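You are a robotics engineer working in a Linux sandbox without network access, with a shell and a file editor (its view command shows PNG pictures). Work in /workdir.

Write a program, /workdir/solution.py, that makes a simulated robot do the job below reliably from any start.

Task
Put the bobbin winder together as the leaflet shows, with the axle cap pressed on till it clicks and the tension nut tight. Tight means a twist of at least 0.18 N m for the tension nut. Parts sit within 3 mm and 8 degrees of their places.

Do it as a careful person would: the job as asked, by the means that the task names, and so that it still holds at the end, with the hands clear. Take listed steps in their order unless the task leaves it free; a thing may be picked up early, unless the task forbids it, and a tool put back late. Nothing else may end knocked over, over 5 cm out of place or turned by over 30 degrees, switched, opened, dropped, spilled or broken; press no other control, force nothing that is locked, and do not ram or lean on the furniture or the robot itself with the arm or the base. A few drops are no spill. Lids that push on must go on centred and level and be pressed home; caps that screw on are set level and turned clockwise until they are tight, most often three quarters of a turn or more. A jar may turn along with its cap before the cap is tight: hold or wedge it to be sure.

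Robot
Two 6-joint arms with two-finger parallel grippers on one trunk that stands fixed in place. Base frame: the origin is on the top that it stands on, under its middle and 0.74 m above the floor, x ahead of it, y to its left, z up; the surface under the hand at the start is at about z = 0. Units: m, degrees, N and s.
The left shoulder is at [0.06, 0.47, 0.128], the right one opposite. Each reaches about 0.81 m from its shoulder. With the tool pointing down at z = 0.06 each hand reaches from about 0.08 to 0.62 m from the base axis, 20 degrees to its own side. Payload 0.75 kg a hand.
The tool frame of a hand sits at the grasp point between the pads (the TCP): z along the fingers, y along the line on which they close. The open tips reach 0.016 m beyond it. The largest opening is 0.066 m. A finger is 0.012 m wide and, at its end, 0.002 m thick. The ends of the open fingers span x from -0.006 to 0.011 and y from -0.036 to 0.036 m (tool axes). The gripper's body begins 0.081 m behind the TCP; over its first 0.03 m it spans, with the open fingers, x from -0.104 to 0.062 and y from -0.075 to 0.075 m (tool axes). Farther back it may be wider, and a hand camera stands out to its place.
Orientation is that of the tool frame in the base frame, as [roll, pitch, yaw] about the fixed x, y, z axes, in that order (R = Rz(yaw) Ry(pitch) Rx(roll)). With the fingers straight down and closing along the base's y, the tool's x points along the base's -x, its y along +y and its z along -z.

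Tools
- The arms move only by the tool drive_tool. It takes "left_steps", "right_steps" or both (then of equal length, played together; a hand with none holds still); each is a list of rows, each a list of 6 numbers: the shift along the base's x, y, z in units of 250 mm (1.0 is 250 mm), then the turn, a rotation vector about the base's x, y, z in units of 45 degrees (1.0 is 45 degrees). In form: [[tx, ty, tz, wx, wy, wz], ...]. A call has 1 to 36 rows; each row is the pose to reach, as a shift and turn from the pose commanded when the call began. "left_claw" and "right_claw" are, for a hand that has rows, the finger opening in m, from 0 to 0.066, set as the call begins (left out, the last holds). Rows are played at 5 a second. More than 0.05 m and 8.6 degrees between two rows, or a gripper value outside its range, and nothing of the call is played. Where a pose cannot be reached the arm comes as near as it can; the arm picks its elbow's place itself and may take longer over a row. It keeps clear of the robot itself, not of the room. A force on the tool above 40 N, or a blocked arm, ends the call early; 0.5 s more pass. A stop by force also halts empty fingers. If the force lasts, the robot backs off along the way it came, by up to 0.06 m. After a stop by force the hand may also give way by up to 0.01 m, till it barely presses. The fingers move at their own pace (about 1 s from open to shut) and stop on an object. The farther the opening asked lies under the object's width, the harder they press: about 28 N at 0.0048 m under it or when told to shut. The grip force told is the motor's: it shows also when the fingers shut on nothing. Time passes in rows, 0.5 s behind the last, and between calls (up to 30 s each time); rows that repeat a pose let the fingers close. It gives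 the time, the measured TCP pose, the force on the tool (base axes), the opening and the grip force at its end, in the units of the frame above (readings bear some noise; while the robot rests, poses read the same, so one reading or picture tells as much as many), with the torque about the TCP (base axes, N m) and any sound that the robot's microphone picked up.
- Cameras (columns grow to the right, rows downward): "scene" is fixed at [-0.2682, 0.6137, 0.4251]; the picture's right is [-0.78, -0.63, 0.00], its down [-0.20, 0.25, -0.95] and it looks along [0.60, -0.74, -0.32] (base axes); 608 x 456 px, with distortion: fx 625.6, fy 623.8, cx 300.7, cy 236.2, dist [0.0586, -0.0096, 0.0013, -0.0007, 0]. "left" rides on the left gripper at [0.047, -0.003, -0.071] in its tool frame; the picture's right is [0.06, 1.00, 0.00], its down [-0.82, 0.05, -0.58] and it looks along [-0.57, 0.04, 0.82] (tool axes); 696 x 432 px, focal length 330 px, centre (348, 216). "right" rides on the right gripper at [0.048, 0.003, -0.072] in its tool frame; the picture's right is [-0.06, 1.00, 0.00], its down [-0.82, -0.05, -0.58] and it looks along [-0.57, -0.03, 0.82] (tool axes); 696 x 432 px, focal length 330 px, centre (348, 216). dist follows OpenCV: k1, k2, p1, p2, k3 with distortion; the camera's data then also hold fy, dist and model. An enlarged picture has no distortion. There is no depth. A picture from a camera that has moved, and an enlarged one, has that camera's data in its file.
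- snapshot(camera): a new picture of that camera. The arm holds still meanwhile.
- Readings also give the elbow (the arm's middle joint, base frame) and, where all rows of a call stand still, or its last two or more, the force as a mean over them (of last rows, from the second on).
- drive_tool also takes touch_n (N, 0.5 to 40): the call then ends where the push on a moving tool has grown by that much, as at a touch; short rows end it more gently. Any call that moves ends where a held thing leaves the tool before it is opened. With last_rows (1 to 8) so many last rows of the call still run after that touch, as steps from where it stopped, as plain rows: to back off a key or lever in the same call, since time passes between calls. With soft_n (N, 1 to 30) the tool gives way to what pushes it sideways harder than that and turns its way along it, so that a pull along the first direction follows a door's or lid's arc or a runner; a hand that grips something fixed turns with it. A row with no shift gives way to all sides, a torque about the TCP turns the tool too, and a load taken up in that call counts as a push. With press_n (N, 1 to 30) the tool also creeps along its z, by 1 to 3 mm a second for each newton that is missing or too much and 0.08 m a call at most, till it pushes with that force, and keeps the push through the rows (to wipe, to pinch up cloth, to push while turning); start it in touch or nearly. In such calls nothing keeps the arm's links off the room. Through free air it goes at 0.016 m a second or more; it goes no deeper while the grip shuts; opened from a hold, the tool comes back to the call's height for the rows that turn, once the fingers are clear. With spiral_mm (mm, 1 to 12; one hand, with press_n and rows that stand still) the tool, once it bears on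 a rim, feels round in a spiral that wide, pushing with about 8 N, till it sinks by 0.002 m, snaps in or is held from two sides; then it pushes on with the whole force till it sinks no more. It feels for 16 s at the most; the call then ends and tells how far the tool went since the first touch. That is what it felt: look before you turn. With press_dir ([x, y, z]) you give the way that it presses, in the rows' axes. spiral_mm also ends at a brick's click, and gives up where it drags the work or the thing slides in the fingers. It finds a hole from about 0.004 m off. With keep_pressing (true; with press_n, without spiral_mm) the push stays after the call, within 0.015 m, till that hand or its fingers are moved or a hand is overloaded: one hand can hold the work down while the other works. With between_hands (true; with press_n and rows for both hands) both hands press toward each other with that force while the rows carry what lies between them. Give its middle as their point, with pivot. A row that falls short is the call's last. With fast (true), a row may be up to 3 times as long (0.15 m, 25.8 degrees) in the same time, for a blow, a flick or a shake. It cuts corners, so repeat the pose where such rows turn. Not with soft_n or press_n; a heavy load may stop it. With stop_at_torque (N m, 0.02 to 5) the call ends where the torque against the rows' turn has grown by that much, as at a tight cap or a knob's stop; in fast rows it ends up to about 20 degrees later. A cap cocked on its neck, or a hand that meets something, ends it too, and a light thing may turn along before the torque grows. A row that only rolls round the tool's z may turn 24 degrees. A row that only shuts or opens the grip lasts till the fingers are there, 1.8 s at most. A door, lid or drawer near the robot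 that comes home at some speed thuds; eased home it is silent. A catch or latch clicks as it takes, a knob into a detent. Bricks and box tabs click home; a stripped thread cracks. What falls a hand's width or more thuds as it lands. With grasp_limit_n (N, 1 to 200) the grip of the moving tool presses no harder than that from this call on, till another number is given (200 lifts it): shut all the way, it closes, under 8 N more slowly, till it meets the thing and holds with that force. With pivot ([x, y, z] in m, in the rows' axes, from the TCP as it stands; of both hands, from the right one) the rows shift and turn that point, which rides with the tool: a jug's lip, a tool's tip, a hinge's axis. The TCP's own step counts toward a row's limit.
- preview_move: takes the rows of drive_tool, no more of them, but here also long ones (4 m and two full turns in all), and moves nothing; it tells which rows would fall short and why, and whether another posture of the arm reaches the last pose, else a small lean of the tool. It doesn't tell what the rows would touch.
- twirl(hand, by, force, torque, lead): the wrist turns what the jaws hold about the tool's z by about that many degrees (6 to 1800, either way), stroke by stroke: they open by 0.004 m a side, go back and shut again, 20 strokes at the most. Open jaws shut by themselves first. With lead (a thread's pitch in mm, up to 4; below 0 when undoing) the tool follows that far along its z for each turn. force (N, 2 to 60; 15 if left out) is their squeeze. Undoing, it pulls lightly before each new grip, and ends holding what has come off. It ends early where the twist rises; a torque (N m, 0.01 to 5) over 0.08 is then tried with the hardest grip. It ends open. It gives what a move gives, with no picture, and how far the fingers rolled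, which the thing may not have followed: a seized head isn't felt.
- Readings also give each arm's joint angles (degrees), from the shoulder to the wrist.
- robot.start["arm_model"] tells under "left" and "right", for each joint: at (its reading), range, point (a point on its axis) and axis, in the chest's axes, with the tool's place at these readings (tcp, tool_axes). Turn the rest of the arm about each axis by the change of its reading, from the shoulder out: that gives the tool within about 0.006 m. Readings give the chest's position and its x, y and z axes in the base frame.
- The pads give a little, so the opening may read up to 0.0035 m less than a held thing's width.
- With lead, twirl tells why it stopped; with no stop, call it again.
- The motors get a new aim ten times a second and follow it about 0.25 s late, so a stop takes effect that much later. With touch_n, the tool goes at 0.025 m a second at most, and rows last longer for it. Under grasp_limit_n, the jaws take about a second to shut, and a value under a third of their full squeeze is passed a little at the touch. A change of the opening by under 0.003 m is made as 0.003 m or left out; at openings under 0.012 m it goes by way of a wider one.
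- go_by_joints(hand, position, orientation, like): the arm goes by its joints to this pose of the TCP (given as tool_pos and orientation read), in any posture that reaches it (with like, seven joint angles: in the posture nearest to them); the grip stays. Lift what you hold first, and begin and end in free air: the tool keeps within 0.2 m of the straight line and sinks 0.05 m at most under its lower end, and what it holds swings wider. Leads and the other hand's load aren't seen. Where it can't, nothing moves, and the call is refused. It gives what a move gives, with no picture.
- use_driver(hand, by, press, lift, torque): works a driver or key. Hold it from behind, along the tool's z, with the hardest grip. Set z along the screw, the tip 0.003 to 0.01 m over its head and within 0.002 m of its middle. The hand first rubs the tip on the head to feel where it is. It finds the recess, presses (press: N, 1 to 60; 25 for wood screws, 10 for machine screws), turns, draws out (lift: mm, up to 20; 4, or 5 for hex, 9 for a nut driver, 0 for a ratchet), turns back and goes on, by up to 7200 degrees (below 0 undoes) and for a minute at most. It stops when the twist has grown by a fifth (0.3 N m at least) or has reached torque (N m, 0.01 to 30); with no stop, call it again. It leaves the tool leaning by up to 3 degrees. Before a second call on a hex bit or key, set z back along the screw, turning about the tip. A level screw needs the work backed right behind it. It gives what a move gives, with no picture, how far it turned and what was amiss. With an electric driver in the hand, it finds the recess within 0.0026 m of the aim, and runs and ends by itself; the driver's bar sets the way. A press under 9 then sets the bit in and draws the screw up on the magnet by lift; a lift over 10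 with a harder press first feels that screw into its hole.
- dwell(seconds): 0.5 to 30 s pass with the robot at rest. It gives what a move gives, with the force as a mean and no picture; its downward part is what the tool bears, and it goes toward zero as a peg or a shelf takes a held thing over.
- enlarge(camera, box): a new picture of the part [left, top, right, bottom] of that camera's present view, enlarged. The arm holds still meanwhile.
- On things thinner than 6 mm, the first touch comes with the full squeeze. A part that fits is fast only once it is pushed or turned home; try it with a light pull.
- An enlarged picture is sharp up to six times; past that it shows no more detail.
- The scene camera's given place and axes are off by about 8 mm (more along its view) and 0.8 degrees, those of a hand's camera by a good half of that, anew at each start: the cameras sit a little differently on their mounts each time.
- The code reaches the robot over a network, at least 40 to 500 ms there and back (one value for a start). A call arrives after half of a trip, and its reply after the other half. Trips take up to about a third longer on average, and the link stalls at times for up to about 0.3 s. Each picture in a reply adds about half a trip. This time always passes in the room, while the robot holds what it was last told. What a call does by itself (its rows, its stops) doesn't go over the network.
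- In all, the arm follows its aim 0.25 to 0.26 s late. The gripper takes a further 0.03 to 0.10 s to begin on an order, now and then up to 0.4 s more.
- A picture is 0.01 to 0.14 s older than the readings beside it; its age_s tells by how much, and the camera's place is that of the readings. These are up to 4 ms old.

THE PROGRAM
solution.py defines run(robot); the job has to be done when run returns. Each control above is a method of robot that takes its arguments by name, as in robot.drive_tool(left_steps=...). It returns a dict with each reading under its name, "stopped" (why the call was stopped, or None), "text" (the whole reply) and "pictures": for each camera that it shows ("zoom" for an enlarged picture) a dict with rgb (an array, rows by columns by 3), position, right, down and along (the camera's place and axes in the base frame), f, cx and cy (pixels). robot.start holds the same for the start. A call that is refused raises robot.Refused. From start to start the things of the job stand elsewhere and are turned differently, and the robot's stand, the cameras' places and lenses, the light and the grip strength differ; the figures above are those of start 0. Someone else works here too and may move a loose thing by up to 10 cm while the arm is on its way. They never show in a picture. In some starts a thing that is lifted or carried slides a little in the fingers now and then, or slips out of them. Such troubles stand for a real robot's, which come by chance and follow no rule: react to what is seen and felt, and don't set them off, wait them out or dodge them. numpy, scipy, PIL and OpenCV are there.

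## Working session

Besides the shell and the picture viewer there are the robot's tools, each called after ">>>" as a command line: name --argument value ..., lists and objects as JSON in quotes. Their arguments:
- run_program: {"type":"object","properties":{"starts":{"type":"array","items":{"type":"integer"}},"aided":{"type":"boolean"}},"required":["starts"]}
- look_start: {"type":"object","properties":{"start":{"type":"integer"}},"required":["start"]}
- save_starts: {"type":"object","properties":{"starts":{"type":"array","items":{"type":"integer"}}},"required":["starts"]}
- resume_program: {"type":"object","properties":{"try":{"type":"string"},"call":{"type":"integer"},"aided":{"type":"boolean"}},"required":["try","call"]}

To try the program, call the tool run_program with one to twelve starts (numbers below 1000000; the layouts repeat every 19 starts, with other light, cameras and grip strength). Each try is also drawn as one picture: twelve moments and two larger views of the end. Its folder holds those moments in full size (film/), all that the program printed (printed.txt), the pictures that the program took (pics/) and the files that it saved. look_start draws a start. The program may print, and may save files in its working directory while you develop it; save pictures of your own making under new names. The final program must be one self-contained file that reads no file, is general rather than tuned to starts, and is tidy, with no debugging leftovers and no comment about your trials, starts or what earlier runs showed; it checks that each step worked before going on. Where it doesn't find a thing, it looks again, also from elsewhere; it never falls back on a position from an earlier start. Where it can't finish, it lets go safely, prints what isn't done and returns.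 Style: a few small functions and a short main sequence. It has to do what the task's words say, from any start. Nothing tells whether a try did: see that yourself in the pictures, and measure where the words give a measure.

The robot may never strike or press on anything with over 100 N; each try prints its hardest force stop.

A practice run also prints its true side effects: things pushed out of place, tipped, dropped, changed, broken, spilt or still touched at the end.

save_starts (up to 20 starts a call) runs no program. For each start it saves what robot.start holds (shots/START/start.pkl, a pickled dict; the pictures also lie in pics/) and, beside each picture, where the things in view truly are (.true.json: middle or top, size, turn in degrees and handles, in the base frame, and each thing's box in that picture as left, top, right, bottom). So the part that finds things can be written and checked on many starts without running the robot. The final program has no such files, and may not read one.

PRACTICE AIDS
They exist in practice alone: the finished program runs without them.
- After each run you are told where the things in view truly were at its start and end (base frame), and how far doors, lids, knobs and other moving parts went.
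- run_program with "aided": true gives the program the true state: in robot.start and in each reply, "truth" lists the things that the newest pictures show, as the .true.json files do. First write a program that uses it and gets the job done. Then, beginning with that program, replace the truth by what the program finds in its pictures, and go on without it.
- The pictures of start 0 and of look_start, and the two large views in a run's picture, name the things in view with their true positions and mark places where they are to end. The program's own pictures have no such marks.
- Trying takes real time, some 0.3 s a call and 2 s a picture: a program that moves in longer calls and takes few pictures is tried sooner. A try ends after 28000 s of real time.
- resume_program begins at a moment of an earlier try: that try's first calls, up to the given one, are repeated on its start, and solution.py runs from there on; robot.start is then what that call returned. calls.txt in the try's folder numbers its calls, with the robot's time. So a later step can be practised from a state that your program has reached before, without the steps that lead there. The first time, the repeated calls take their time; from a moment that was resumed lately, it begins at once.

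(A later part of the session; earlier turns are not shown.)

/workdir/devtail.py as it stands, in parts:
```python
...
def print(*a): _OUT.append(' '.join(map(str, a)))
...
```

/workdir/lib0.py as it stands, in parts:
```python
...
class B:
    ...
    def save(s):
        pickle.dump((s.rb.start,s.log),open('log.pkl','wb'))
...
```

>>> run_program --starts '[156,157,158,159,160,161,162,163,164,165,166,174]'

```text
start 156: the program ran to its end; ended at 781 s after 544 calls; force stops 0; side effects: none; picture: runs/042_start156/film.png
truly, at the start (base frame, m): winder base middle [0.242, 0.028, 0.042], turned -90.0 degrees; crank wheel middle [0.279, -0.167, 0.027], turned 150.0 degrees; tyred spindle middle [0.109, 0.071, 0.027], turned 68.0 degrees; brass bobbin middle [0.172, -0.142, 0.02], turned -90.0 degrees; tension disc middle [0.242, 0.278, 0.016], turned -90.0 degrees; tension disc middle [0.242, 0.208, 0.016], turned -90.0 degrees; spool felt middle [0.317, 0.278, 0.017], turned -90.0 degrees; thread spool middle [0.39, 0.038, 0.034], turned 95.0 degrees; axle cap middle [0.07, -0.305, 0.008], turned 125.0 degrees; tension nut middle [0.194, 0.308, 0.014], turned 177.0 degrees; bobbin winder board middle [0.242, 0.028, 0.009], turned -90.0 degrees; bobbin winder leaflet middle [0.528, 0.091, 0.133], turned -90.0 degrees; blue toddler t-shirt middle [0.289, -0.456, 0.032], its own corners (two of the hem, then the upper outer ends) [[0.368, -0.452, 0.001], [0.296, -0.46, 0.001], [0.24, -0.358, 0.001], [0.344, -0.533, 0.001]], the middle of its top edge [0.205, -0.433, 0.005], 20% lying open
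truly, at the end (base frame, m): winder base middle [0.241, 0.028, 0.042], turned -90.0 degrees; crank wheel middle [0.242, -0.024, 0.051], turned -90.0 degrees; tyred spindle middle [0.242, 0.034, 0.051], turned 55.0 degrees; brass bobbin middle [0.242, 0.035, 0.062], turned -90.0 degrees; tension disc middle [0.21, 0.09, 0.05], turned -81.0 degrees; tension disc middle [0.209, 0.091, 0.046], turned -79.0 degrees; spool felt middle [0.273, 0.106, 0.029], turned 179.0 degrees; thread spool middle [0.272, 0.107, 0.059], turned 91.0 degrees; axle cap middle [0.242, -0.024, 0.069], turned -6.0 degrees; tension nut middle [0.209, 0.09, 0.059], turned 175.0 degrees; blue toddler t-shirt middle [0.289, -0.456, 0.032], its own corners (two of the hem, then the upper outer ends) [[0.368, -0.452, 0.001], [0.296, -0.46, 0.001], [0.24, -0.358, 0.001], [0.344, -0.533, 0.001]], the middle of its top edge [0.205, -0.433, 0.005], 20% lying open; bobbin winder leaflet middle [0.528, 0.091, 0.133], turned -90.0 degrees; bobbin winder board middle [0.242, 0.028, 0.009], turned -90.0 degrees
The bobbin winder is put together.

start 157: the program ran to its end; ended at 1043 s after 555 calls; force stops 0; side effects: none; picture: runs/042_start157/film.png
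truly, at the start (base frame, m): winder base middle [0.297, -0.107, 0.042], turned 177.0 degrees; crank wheel middle [0.361, -0.259, 0.027], turned 8.0 degrees; tyred spindle middle [0.141, -0.158, 0.027], turned 177.0 degrees; brass bobbin middle [0.222, -0.242, 0.02], turned -90.0 degrees; tension disc middle [0.292, 0.178, 0.016], turned -90.0 degrees; tension disc middle [0.292, 0.108, 0.016], turned -90.0 degrees; spool felt middle [0.367, 0.178, 0.017], turned -90.0 degrees; thread spool middle [0.394, 0.01, 0.034], turned 177.0 degrees; axle cap middle [0.09, -0.223, 0.008], turned -30.0 degrees; tension nut middle [0.227, 0.263, 0.008], turned -161.0 degrees; bobbin winder board middle [0.292, -0.072, 0.009], turned -90.0 degrees; bobbin winder leaflet middle [0.578, -0.078, 0.133], turned -90.0 degrees; blue toddler t-shirt middle [0.339, -0.556, 0.032], its own corners (two of the hem, then the upper outer ends) [[0.418, -0.551, 0.001], [0.346, -0.56, 0.001], [0.29, -0.458, 0.001], [0.394, -0.633, 0.001]], the middle of its top edge [0.255, -0.533, 0.005], 20% lying open
truly, at the end (base frame, m): winder base middle [0.297, -0.106, 0.042], turned 177.0 degrees; crank wheel middle [0.245, -0.103, 0.051], turned 177.0 degrees; tyred spindle middle [0.303, -0.106, 0.051], turned 84.0 degrees; brass bobbin middle [0.303, -0.107, 0.062], turned -89.0 degrees; tension disc middle [0.361, -0.077, 0.046], turned 109.0 degrees; tension disc middle [0.361, -0.077, 0.05], turned 132.0 degrees; spool felt middle [0.374, -0.142, 0.029], turned -36.0 degrees; thread spool middle [0.373, -0.143, 0.059], turned -159.0 degrees; axle cap middle [0.246, -0.103, 0.069], turned -16.0 degrees; tension nut middle [0.361, -0.078, 0.059], turned 10.0 degrees; blue toddler t-shirt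 middle [0.339, -0.556, 0.032], its own corners (two of the hem, then the upper outer ends) [[0.418, -0.551, 0.001], [0.346, -0.56, 0.001], [0.29, -0.458, 0.001], [0.394, -0.633, 0.001]], the middle of its top edge [0.255, -0.533, 0.005], 20% lying open; bobbin winder board middle [0.292, -0.071, 0.009], turned -90.0 degrees; bobbin winder leaflet middle [0.578, -0.078, 0.133], turned -90.0 degrees
the spool felt lies badly in the fingers; trying again
The bobbin winder is put together.

start 158: the program ran to its end; ended at 746 s after 503 calls; force stops 0; side effects: none; picture: runs/042_start158/film.png
truly, at the start (base frame, m): winder base middle [0.243, -0.056, 0.042], turned -90.0 degrees; crank wheel middle [0.275, -0.272, 0.027], turned -112.0 degrees; tyred spindle middle [0.118, -0.183, 0.027], turned -38.0 degrees; brass bobbin middle [0.173, -0.226, 0.02], turned -90.0 degrees; tension disc middle [0.243, 0.194, 0.016], turned -90.0 degrees; tension disc middle [0.243, 0.124, 0.016], turned -90.0 degrees; spool felt middle [0.318, 0.194, 0.017], turned -90.0 degrees; thread spool middle [0.366, -0.009, 0.034], turned 92.0 degrees; axle cap middle [0.112, -0.317, 0.014], turned 5.0 degrees; tension nut middle [0.386, 0.234, 0.014], turned -49.0 degrees; bobbin winder board middle [0.243, -0.056, 0.009], turned -90.0 degrees; bobbin winder leaflet middle [0.532, -0.004, 0.133], turned -89.0 degrees; blue toddler t-shirt middle [0.289, -0.556, 0.032], its own corners (two of the hem, then the upper outer ends) [[0.368, -0.552, 0.001], [0.296, -0.56, 0.001], [0.24, -0.458, 0.001], [0.344, -0.633, 0.001]], the middle of its top edge [0.205, -0.533, 0.005], 20% lying open
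truly, at the end (base frame, m): winder base middle [0.244, -0.057, 0.042], turned -90.0 degrees; crank wheel middle [0.243, -0.109, 0.051], turned -88.0 degrees; tyred spindle middle [0.244, -0.051, 0.051], turned -33.0 degrees; brass bobbin middle [0.244, -0.051, 0.062], turned -81.0 degrees; tension disc middle [0.212, 0.005, 0.046], turned -78.0 degrees; tension disc middle [0.212, 0.005, 0.05], turned -76.0 degrees; spool felt middle [0.275, 0.022, 0.029], turned 167.0 degrees; thread spool middle [0.275, 0.021, 0.059], turned 51.0 degrees; axle cap middle [0.244, -0.108, 0.07], turned 38.0 degrees; tension nut middle [0.212, 0.005, 0.059], turned 95.0 degrees; blue toddler t-shirt middle [0.289, -0.556, 0.032], its own corners (two of the hem, then the upper outer ends) [[0.368, -0.552, 0.001], [0.296, -0.56, 0.001], [0.24, -0.458, 0.001], [0.344, -0.633, 0.001]], the middle of its top edge [0.205, -0.533, 0.005], 20% lying open; bobbin winder board middle [0.244, -0.056, 0.009], turned -90.0 degrees
The bobbin winder is put together.

start 159: the program ran to its end; ended at 779 s after 495 calls; force stops 0; side effects: none; picture: runs/042_start159/film.png
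truly, at the start (base frame, m): winder base middle [0.292, -0.072, 0.042], turned -90.0 degrees; crank wheel middle [0.363, -0.283, 0.027], turned 46.0 degrees; brass bobbin middle [0.222, -0.242, 0.02], turned -90.0 degrees; tension disc middle [0.292, 0.178, 0.016], turned -90.0 degrees; tension disc middle [0.292, 0.108, 0.016], turned -90.0 degrees; spool felt middle [0.367, 0.178, 0.017], turned -90.0 degrees; thread spool middle [0.416, -0.091, 0.034], turned 83.0 degrees; axle cap middle [0.183, -0.094, 0.014], turned 99.0 degrees; tension nut middle [0.447, -0.048, 0.014], turned -3.0 degrees; bobbin winder board middle [0.292, -0.072, 0.009], turned -90.0 degrees; bobbin winder leaflet middle [0.579, -0.072, 0.133], turned -89.0 degrees; blue toddler t-shirt middle [0.339, -0.556, 0.032], its own corners (two of the hem, then the upper outer ends) [[0.418, -0.551, 0.001], [0.346, -0.56, 0.001], [0.29, -0.458, 0.001], [0.394, -0.633, 0.001]], the middle of its top edge [0.255, -0.533, 0.005], 20% lying open
truly, at the end (base frame, m): winder base middle [0.291, -0.072, 0.042], turned -89.0 degrees; crank wheel middle [0.292, -0.124, 0.051], turned -90.0 degrees; tyred spindle middle [0.291, -0.066, 0.051], turned -155.0 degrees; brass bobbin middle [0.291, -0.065, 0.062], turned -174.0 degrees; tension disc middle [0.258, -0.01, 0.046], turned -79.0 degrees; tension disc middle [0.258, -0.01, 0.05], turned -79.0 degrees; spool felt middle [0.323, 0.006, 0.029], turned -178.0 degrees; thread spool middle [0.322, 0.007, 0.059], turned 16.0 degrees; axle cap middle [0.292, -0.124, 0.069], turned 174.0 degrees; tension nut middle [0.259, -0.01, 0.059], turned -58.0 degrees; blue toddler t-shirt middle [0.339, -0.556, 0.032], its own corners (two of the hem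, then the upper outer ends) [[0.418, -0.551, 0.001], [0.346, -0.56, 0.001], [0.29, -0.458, 0.001], [0.394, -0.633, 0.001]], the middle of its top edge [0.255, -0.533, 0.005], 20% lying open; bobbin winder board middle [0.293, -0.071, 0.009], turned -90.0 degrees; bobbin winder leaflet middle [0.579, -0.072, 0.133], turned -89.0 degrees
The bobbin winder is put together.

start 160: the program ran to its end; ended at 988 s after 576 calls; force stops 0; side effects: none; picture: runs/042_start160/film.png
truly, at the start (base frame, m): winder base middle [0.213, 0.019, 0.042], turned 180.0 degrees; crank wheel middle [0.341, -0.159, 0.027], turned -89.0 degrees; tyred spindle middle [0.089, -0.266, 0.027], turned 151.0 degrees; brass bobbin middle [0.172, -0.143, 0.02], turned -88.0 degrees; tension disc middle [0.227, 0.279, 0.016], turned -88.0 degrees; tension disc middle [0.23, 0.209, 0.016], turned -88.0 degrees; spool felt middle [0.302, 0.282, 0.017], turned -88.0 degrees; thread spool middle [0.184, 0.157, 0.034], turned -75.0 degrees; axle cap middle [0.086, -0.201, 0.014], turned -171.0 degrees; tension nut middle [0.399, 0.274, 0.011], turned -22.0 degrees; bobbin winder leaflet middle [0.522, 0.028, 0.133], turned -90.0 degrees; bobbin winder board middle [0.236, 0.029, 0.009], turned -88.0 degrees; blue toddler t-shirt middle [0.289, -0.456, 0.032], its own corners (two of the hem, then the upper outer ends) [[0.368, -0.452, 0.001], [0.296, -0.46, 0.001], [0.24, -0.358, 0.001], [0.344, -0.533, 0.001]], the middle of its top edge [0.205, -0.433, 0.005], 20% lying open
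truly, at the end (base frame, m): winder base middle [0.213, 0.019, 0.042], turned 180.0 degrees; crank wheel middle [0.161, 0.019, 0.051], turned -180.0 degrees; tyred spindle middle [0.219, 0.019, 0.051], turned 45.0 degrees; brass bobbin middle [0.219, 0.019, 0.062], turned -85.0 degrees; tension disc middle [0.275, 0.051, 0.05], turned -146.0 degrees; tension disc middle [0.275, 0.05, 0.046], turned -117.0 degrees; spool felt middle [0.29, -0.013, 0.029], turned -114.0 degrees; thread spool middle [0.291, -0.014, 0.059], turned -76.0 degrees; axle cap middle [0.161, 0.019, 0.069], turned -168.0 degrees; tension nut middle [0.275, 0.05, 0.059], turned 2.0 degrees; blue toddler t-shirt middle [0.289, -0.456, 0.032], its own corners (two of the hem, then the upper outer ends) [[0.368, -0.452, 0.001], [0.296, -0.46, 0.001], [0.24, -0.358, 0.001], [0.344, -0.533, 0.001]], the middle of its top edge [0.205, -0.433, 0.005], 20% lying open; bobbin winder board middle [0.236, 0.029, 0.009], turned -88.0 degrees; bobbin winder leaflet middle [0.522, 0.028, 0.133], turned -90.0 degrees
The bobbin winder is put together.

start 161: the program ran to its end; ended at 915 s after 568 calls; force stops 0; side effects: none; picture: runs/042_start161/film.png
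truly, at the start (base frame, m): winder base middle [0.256, 0.064, 0.042], turned 18.0 degrees; crank wheel middle [0.339, -0.189, 0.027], turned -70.0 degrees; tyred spindle middle [0.088, -0.017, 0.027], turned 143.0 degrees; brass bobbin middle [0.168, -0.151, 0.02], turned -89.0 degrees; tension disc middle [0.234, 0.27, 0.016], turned -89.0 degrees; tension disc middle [0.234, 0.2, 0.016], turned -89.0 degrees; spool felt middle [0.309, 0.271, 0.017], turned -89.0 degrees; thread spool middle [0.309, -0.091, 0.034], turned -68.0 degrees; axle cap middle [0.098, -0.147, 0.014], turned -129.0 degrees; tension nut middle [0.163, 0.292, 0.014], turned 15.0 degrees; bobbin winder board middle [0.236, 0.02, 0.009], turned -89.0 degrees; bobbin winder leaflet middle [0.535, 0.115, 0.133], turned -90.0 degrees
truly, at the end (base frame, m): winder base middle [0.256, 0.065, 0.042], turned 17.0 degrees; crank wheel middle [0.305, 0.08, 0.051], turned 16.0 degrees; tyred spindle middle [0.25, 0.063, 0.051], turned 113.0 degrees; brass bobbin middle [0.25, 0.064, 0.062], turned 143.0 degrees; tension disc middle [0.206, 0.017, 0.05], turned -120.0 degrees; tension disc middle [0.206, 0.017, 0.046], turned -120.0 degrees; spool felt middle [0.171, 0.073, 0.029], turned -87.0 degrees; thread spool middle [0.172, 0.073, 0.059], turned -141.0 degrees; axle cap middle [0.305, 0.08, 0.069], turned 102.0 degrees; tension nut middle [0.206, 0.016, 0.059], turned 89.0 degrees; blue toddler t-shirt middle [0.289, -0.456, 0.032], its own corners (two of the hem, then the upper outer ends) [[0.368, -0.452, 0.001], [0.296, -0.46, 0.001], [0.24, -0.358, 0.001], [0.344, -0.533, 0.001]], the middle of its top edge [0.205, -0.433, 0.005], 20% lying open; bobbin winder leaflet middle [0.535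, 0.115, 0.133], turned -90.0 degrees; bobbin winder board middle [0.237, 0.02, 0.009], turned -89.0 degrees
the left arm was stopped: stopped in row 6 (left hand): the held thing left the tool; the commanded pose is now the measured one; trying again
The bobbin winder is put together.

start 162: the program ran to its end; ended at 908 s after 653 calls; force stops 0; side effects: none; picture: runs/042_start162/film.png
truly, at the start (base frame, m): winder base middle [0.205, 0.015, 0.042], turned -24.0 degrees; crank wheel middle [0.33, -0.166, 0.027], turned -90.0 degrees; tyred spindle middle [0.158, -0.306, 0.027], turned 177.0 degrees; brass bobbin middle [0.172, -0.192, 0.02], turned -90.0 degrees; tension disc middle [0.242, 0.228, 0.016], turned -90.0 degrees; tension disc middle [0.242, 0.158, 0.016], turned -90.0 degrees; spool felt middle [0.317, 0.228, 0.017], turned -90.0 degrees; thread spool middle [0.383, 0.031, 0.034], turned 10.0 degrees; axle cap middle [0.082, -0.215, 0.014], turned -168.0 degrees; tension nut middle [0.183, 0.316, 0.008], turned 147.0 degrees; bobbin winder board middle [0.242, -0.022, 0.009], turned -90.0 degrees; bobbin winder leaflet middle [0.53, -0.003, 0.133], turned -88.0 degrees; blue toddler t-shirt middle [0.289, -0.506, 0.032], its own corners (two of the hem, then the upper outer ends) [[0.368, -0.502, 0.001], [0.296, -0.51, 0.001], [0.24, -0.408, 0.001], [0.344, -0.583, 0.001]], the middle of its top edge [0.205, -0.483, 0.005], 20% lying open
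truly, at the end (base frame, m): winder base middle [0.204, 0.016, 0.042], turned -27.0 degrees; crank wheel middle [0.251, -0.007, 0.051], turned -26.0 degrees; tyred spindle middle [0.199, 0.018, 0.051], turned 165.0 degrees; brass bobbin middle [0.199, 0.018, 0.062], turned -151.0 degrees; tension disc middle [0.134, 0.014, 0.05], turned -61.0 degrees; tension disc middle [0.134, 0.015, 0.046], turned 50.0 degrees; spool felt middle [0.149, 0.079, 0.029], turned -22.0 degrees; thread spool middle [0.149, 0.08, 0.059], turned 152.0 degrees; axle cap middle [0.251, -0.008, 0.069], turned 34.0 degrees; tension nut middle [0.135, 0.015, 0.059], turned -134.0 degrees; blue toddler t-shirt middle [0.289, -0.506, 0.032], its own corners (two of the hem, then the upper outer ends) [[0.368, -0.502, 0.001], [0.296, -0.51, 0.001], [0.24, -0.408, 0.001], [0.344, -0.583, 0.001]], the middle of its top edge [0.205, -0.483, 0.005], 20% lying open; bobbin winder board middle [0.243, -0.026, 0.009], turned -90.0 degrees
The bobbin winder is put together.

start 163: the program ran to its end; ended at 992 s after 589 calls; force stops 0; side effects: none; picture: runs/042_start163/film.png
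truly, at the start (base frame, m): winder base middle [0.242, 0.028, 0.042], turned -90.0 degrees; crank wheel middle [0.342, -0.187, 0.027], turned -56.0 degrees; tyred spindle middle [0.089, -0.215, 0.027], turned 106.0 degrees; brass bobbin middle [0.172, -0.142, 0.02], turned -90.0 degrees; tension disc middle [0.242, 0.278, 0.016], turned -90.0 degrees; tension disc middle [0.242, 0.208, 0.016], turned -90.0 degrees; spool felt middle [0.317, 0.278, 0.017], turned -90.0 degrees; thread spool middle [0.356, 0.106, 0.034], turned -110.0 degrees; axle cap middle [0.104, -0.328, 0.008], turned 105.0 degrees; bobbin winder leaflet middle [0.526, 0.051, 0.133], turned -91.0 degrees; bobbin winder board middle [0.242, 0.028, 0.009], turned -90.0 degrees; blue toddler t-shirt middle [0.289, -0.456, 0.032], its own corners (two of the hem, then the upper outer ends) [[0.368, -0.452, 0.001], [0.296, -0.46, 0.001], [0.24, -0.358, 0.001], [0.344, -0.533, 0.001]], the middle of its top edge [0.205, -0.433, 0.005], 20% lying open
truly, at the end (base frame, m): winder base middle [0.242, 0.029, 0.042], turned -90.0 degrees; crank wheel middle [0.242, -0.023, 0.051], turned -90.0 degrees; tyred spindle middle [0.243, 0.036, 0.051], turned 107.0 degrees; brass bobbin middle [0.242, 0.036, 0.062], turned -90.0 degrees; tension disc middle [0.211, 0.092, 0.05], turned -104.0 degrees; tension disc middle [0.211, 0.092, 0.046], turned -132.0 degrees; spool felt middle [0.275, 0.107, 0.029], turned -62.0 degrees; thread spool middle [0.275, 0.108, 0.059], turned -99.0 degrees; axle cap middle [0.242, -0.023, 0.069], turned -57.0 degrees; tension nut middle [0.211, 0.092, 0.059], turned 71.0 degrees; blue toddler t-shirt middle [0.289, -0.456, 0.032], its own corners (two of the hem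, then the upper outer ends) [[0.368, -0.452, 0.001], [0.296, -0.46, 0.001], [0.24, -0.358, 0.001], [0.344, -0.533, 0.001]], the middle of its top edge [0.205, -0.433, 0.005], 20% lying open; bobbin winder leaflet middle [0.526, 0.051, 0.133], turned -91.0 degrees; bobbin winder board middle [0.242, 0.028, 0.009], turned -90.0 degrees
the left arm was stopped: stopped in row 6 (left hand): the held thing left the tool; the commanded pose is now the measured one; trying again
The bobbin winder is put together.

start 164: the program ran to its end; ended at 971 s after 506 calls; force stops 0; side effects: none; picture: runs/042_start164/film.png
truly, at the start (base frame, m): winder base middle [0.311, 0.035, 0.042], turned 164.0 degrees; crank wheel middle [0.431, -0.25, 0.027], turned 161.0 degrees; tyred spindle middle [0.227, -0.25, 0.027], turned 162.0 degrees; brass bobbin middle [0.272, -0.192, 0.02], turned -90.0 degrees; tension disc middle [0.342, 0.228, 0.016], turned -90.0 degrees; tension disc middle [0.342, 0.158, 0.016], turned -90.0 degrees; spool felt middle [0.417, 0.228, 0.017], turned -90.0 degrees; thread spool middle [0.48, 0.106, 0.034], turned -169.0 degrees; axle cap middle [0.102, -0.049, 0.008], turned -178.0 degrees; tension nut middle [0.288, 0.27, 0.014], turned 64.0 degrees; bobbin winder board middle [0.342, -0.022, 0.009], turned -90.0 degrees; bobbin winder leaflet middle [0.622, -0.022, 0.133], turned -90.0 degrees; blue toddler t-shirt middle [0.389, -0.506, 0.032], its own corners (two of the hem, then the upper outer ends) [[0.468, -0.502, 0.001], [0.396, -0.51, 0.001], [0.34, -0.408, 0.001], [0.444, -0.583, 0.001]], the middle of its top edge [0.305, -0.483, 0.005], 20% lying open
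truly, at the end (base frame, m): winder base middle [0.311, 0.035, 0.042], turned 165.0 degrees; crank wheel middle [0.261, 0.049, 0.051], turned 165.0 degrees; tyred spindle middle [0.317, 0.034, 0.051], turned 26.0 degrees; brass bobbin middle [0.318, 0.034, 0.062], turned 71.0 degrees; tension disc middle [0.379, 0.05, 0.046], turned 167.0 degrees; tension disc middle [0.379, 0.05, 0.05], turned 167.0 degrees; spool felt middle [0.378, -0.016, 0.029], turned 41.0 degrees; thread spool middle [0.378, -0.016, 0.059], turned 143.0 degrees; axle cap middle [0.261, 0.049, 0.069], turned 152.0 degrees; tension nut middle [0.38, 0.05, 0.059], turned -69.0 degrees; blue toddler t-shirt middle [0.389, -0.506, 0.032], its own corners (two of the hem, then the upper outer ends) [[0.468, -0.502, 0.001], [0.396, -0.51, 0.001], [0.34, -0.408, 0.001], [0.444, -0.583, 0.001]], the middle of its top edge [0.305, -0.483, 0.005], 20% lying open; bobbin winder board middle [0.342, -0.023, 0.009], turned -90.0 degrees
The bobbin winder is put together.

start 165: the program ran to its end; ended at 825 s after 556 calls; force stops 0; side effects: none; picture: runs/042_start165/film.png
truly, at the start (base frame, m): winder base middle [0.232, -0.002, 0.042], turned 179.0 degrees; crank wheel middle [0.362, -0.236, 0.027], turned 143.0 degrees; tyred spindle middle [0.146, -0.187, 0.027], turned -166.0 degrees; brass bobbin middle [0.222, -0.192, 0.02], turned -90.0 degrees; tension disc middle [0.292, 0.228, 0.016], turned -90.0 degrees; tension disc middle [0.292, 0.158, 0.016], turned -90.0 degrees; spool felt middle [0.367, 0.228, 0.017], turned -90.0 degrees; thread spool middle [0.399, 0.047, 0.034], turned -63.0 degrees; axle cap middle [0.041, -0.154, 0.008], turned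 153.0 degrees; tension nut middle [0.213, 0.099, 0.014], turned -1.0 degrees; bobbin winder board middle [0.292, -0.022, 0.009], turned -90.0 degrees; bobbin winder leaflet middle [0.58, -0.01, 0.133], turned -89.0 degrees
truly, at the end (base frame, m): winder base middle [0.232, -0.001, 0.042], turned -180.0 degrees; crank wheel middle [0.18, -0.002, 0.051], turned -180.0 degrees; tyred spindle middle [0.238, -0.001, 0.051], turned -149.0 degrees; brass bobbin middle [0.238, -0.001, 0.062], turned -79.0 degrees; tension disc middle [0.295, 0.031, 0.05], turned -174.0 degrees; tension disc middle [0.295, 0.031, 0.046], turned -171.0 degrees; spool felt middle [0.309, -0.033, 0.029], turned -134.0 degrees; thread spool middle [0.31, -0.033, 0.059], turned -114.0 degrees; axle cap middle [0.18, -0.002, 0.069], turned -176.0 degrees; tension nut middle [0.294, 0.031, 0.059], turned -80.0 degrees; blue toddler t-shirt middle [0.339, -0.506, 0.032], its own corners (two of the hem, then the upper outer ends) [[0.418, -0.502, 0.001], [0.346, -0.51, 0.001], [0.29, -0.408, 0.001], [0.394, -0.583, 0.001]], the middle of its top edge [0.255, -0.483, 0.005], 20% lying open; bobbin winder board middle [0.293, -0.023, 0.009], turned -90.0 degrees
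The bobbin winder is put together.

start 166: the program ran to its end; ended at 1045 s after 706 calls; force stops 0; side effects: none; picture: runs/042_start166/film.png
truly, at the start (base frame, m): winder base middle [0.415, 0.042, 0.042], turned 83.0 degrees; crank wheel middle [0.412, -0.183, 0.027], turned -131.0 degrees; tyred spindle middle [0.161, -0.105, 0.021], turned 116.0 degrees; brass bobbin middle [0.272, -0.142, 0.02], turned -90.0 degrees; tension disc middle [0.342, 0.278, 0.016], turned -90.0 degrees; tension disc middle [0.342, 0.208, 0.016], turned -90.0 degrees; spool felt middle [0.417, 0.278, 0.017], turned -90.0 degrees; thread spool middle [0.298, 0.135, 0.034], turned -21.0 degrees; axle cap middle [0.25, -0.016, 0.014], turned -143.0 degrees; tension nut middle [0.243, 0.097, 0.014], turned -53.0 degrees; bobbin winder board middle [0.342, 0.028, 0.009], turned -90.0 degrees; bobbin winder leaflet middle [0.622, 0.028, 0.133], turned -90.0 degrees
truly, at the end (base frame, m): winder base middle [0.414, 0.041, 0.042], turned 82.0 degrees; crank wheel middle [0.421, 0.093, 0.051], turned 82.0 degrees; tyred spindle middle [0.413, 0.035, 0.051], turned -73.0 degrees; brass bobbin middle [0.413, 0.035, 0.062], turned 94.0 degrees; tension disc middle [0.437, -0.024, 0.05], turned 114.0 degrees; tension disc middle [0.437, -0.025, 0.046], turned -111.0 degrees; spool felt middle [0.372, -0.031, 0.029], turned 100.0 degrees; thread spool middle [0.371, -0.031, 0.059], turned 135.0 degrees; axle cap middle [0.422, 0.093, 0.069], turned -154.0 degrees; tension nut middle [0.437, -0.025, 0.059], turned -99.0 degrees; blue toddler t-shirt middle [0.389, -0.456, 0.032], its own corners (two of the hem, then the upper outer ends) [[0.468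, -0.452, 0.001], [0.396, -0.46, 0.001], [0.34, -0.358, 0.001], [0.444, -0.533, 0.001]], the middle of its top edge [0.305, -0.433, 0.005], 20% lying open; bobbin winder board middle [0.342, 0.028, 0.009], turned -90.0 degrees
the crank wheel is not where it was; trying again
The bobbin winder is put together.

start 174: the program ran to its end; ended at 828 s after 564 calls; force stops 0; side effects: none; picture: runs/042_start174/film.png
truly, at the start (base frame, m): winder base middle [0.292, -0.022, 0.042], turned -90.0 degrees; crank wheel middle [0.372, -0.238, 0.027], turned -110.0 degrees; tyred spindle middle [0.183, -0.088, 0.027], turned -105.0 degrees; brass bobbin middle [0.222, -0.192, 0.02], turned -90.0 degrees; tension disc middle [0.292, 0.228, 0.016], turned -90.0 degrees; tension disc middle [0.292, 0.158, 0.016], turned -90.0 degrees; spool felt middle [0.367, 0.228, 0.017], turned -90.0 degrees; thread spool middle [0.426, 0.203, 0.034], turned 70.0 degrees; axle cap middle [0.197, -0.011, 0.014], turned -30.0 degrees; tension nut middle [0.153, 0.124, 0.014], turned -60.0 degrees; bobbin winder board middle [0.292, -0.022, 0.009], turned -90.0 degrees; bobbin winder leaflet middle [0.577, -0.017, 0.133], turned -92.0 degrees
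truly, at the end (base frame, m): winder base middle [0.292, -0.021, 0.042], turned -90.0 degrees; crank wheel middle [0.292, -0.073, 0.051], turned -91.0 degrees; tyred spindle middle [0.292, -0.015, 0.051], turned -165.0 degrees; brass bobbin middle [0.292, -0.015, 0.062], turned -85.0 degrees; tension disc middle [0.26, 0.041, 0.05], turned -104.0 degrees; tension disc middle [0.26, 0.041, 0.046], turned -126.0 degrees; spool felt middle [0.325, 0.057, 0.029], turned -180.0 degrees; thread spool middle [0.325, 0.057, 0.059], turned 117.0 degrees; axle cap middle [0.292, -0.073, 0.069], turned 70.0 degrees; tension nut middle [0.261, 0.041, 0.059], turned -67.0 degrees; blue toddler t-shirt middle [0.339, -0.506, 0.032], its own corners (two of the hem, then the upper outer ends) [[0.418, -0.502, 0.001], [0.346, -0.51, 0.001], [0.29, -0.408, 0.001], [0.394, -0.583, 0.001]], the middle of its top edge [0.255, -0.483, 0.005], 20% lying open; bobbin winder board middle [0.292, -0.023, 0.009], turned -90.0 degrees
The bobbin winder is put together.
```

```bash
cd /workdir && cp -r src src_bak8 && cp solution.py solution_042.py
python3 - <<'E'
import glob,os,json
from PIL import Image, ImageDraw
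# pictures just before and after each later look-over (runs of 4+ wide pictures)
rows=[]
for s in (157,161,163,166):
    fs=sorted(glob.glob(f'runs/042_start{s}/pics/*.png'),key=lambda f:int(os.path.basename(f).split('_')[0]))
    wide=['zoom' not in f for f in fs]
    ks=[i for i in range(20,len(fs)-4) if all(wide[i:i+4]) and not wide[i-1]]
    print(s,[os.path.basename(fs[k]) for k in ks])
    for k in ks[:1]: rows.append((s,[fs[k-3],fs[k-2],fs[k-1]]+[f for f in fs[k:] if 'zoom' in f][:2]))
    if not ks:
        rows.append((s,fs[-24:-9:3]))
W,H=300,186
im=Image.new('RGB',(W*5,H*len(rows)))
for j,(s,r) in enumerate(rows):
    for i,f in enumerate(r):
        p=Image.open(f).resize((W,H)); ImageDraw.Draw(p).text((3,3),f'{s} '+os.path.basename(f),fill='yellow'); im.paste(p,(W*i,H*j))
im.save('m042.png')
E
```

```text
157 []
161 ['294_left.png']
163 ['253_left.png']
166 ['128_left.png']
```

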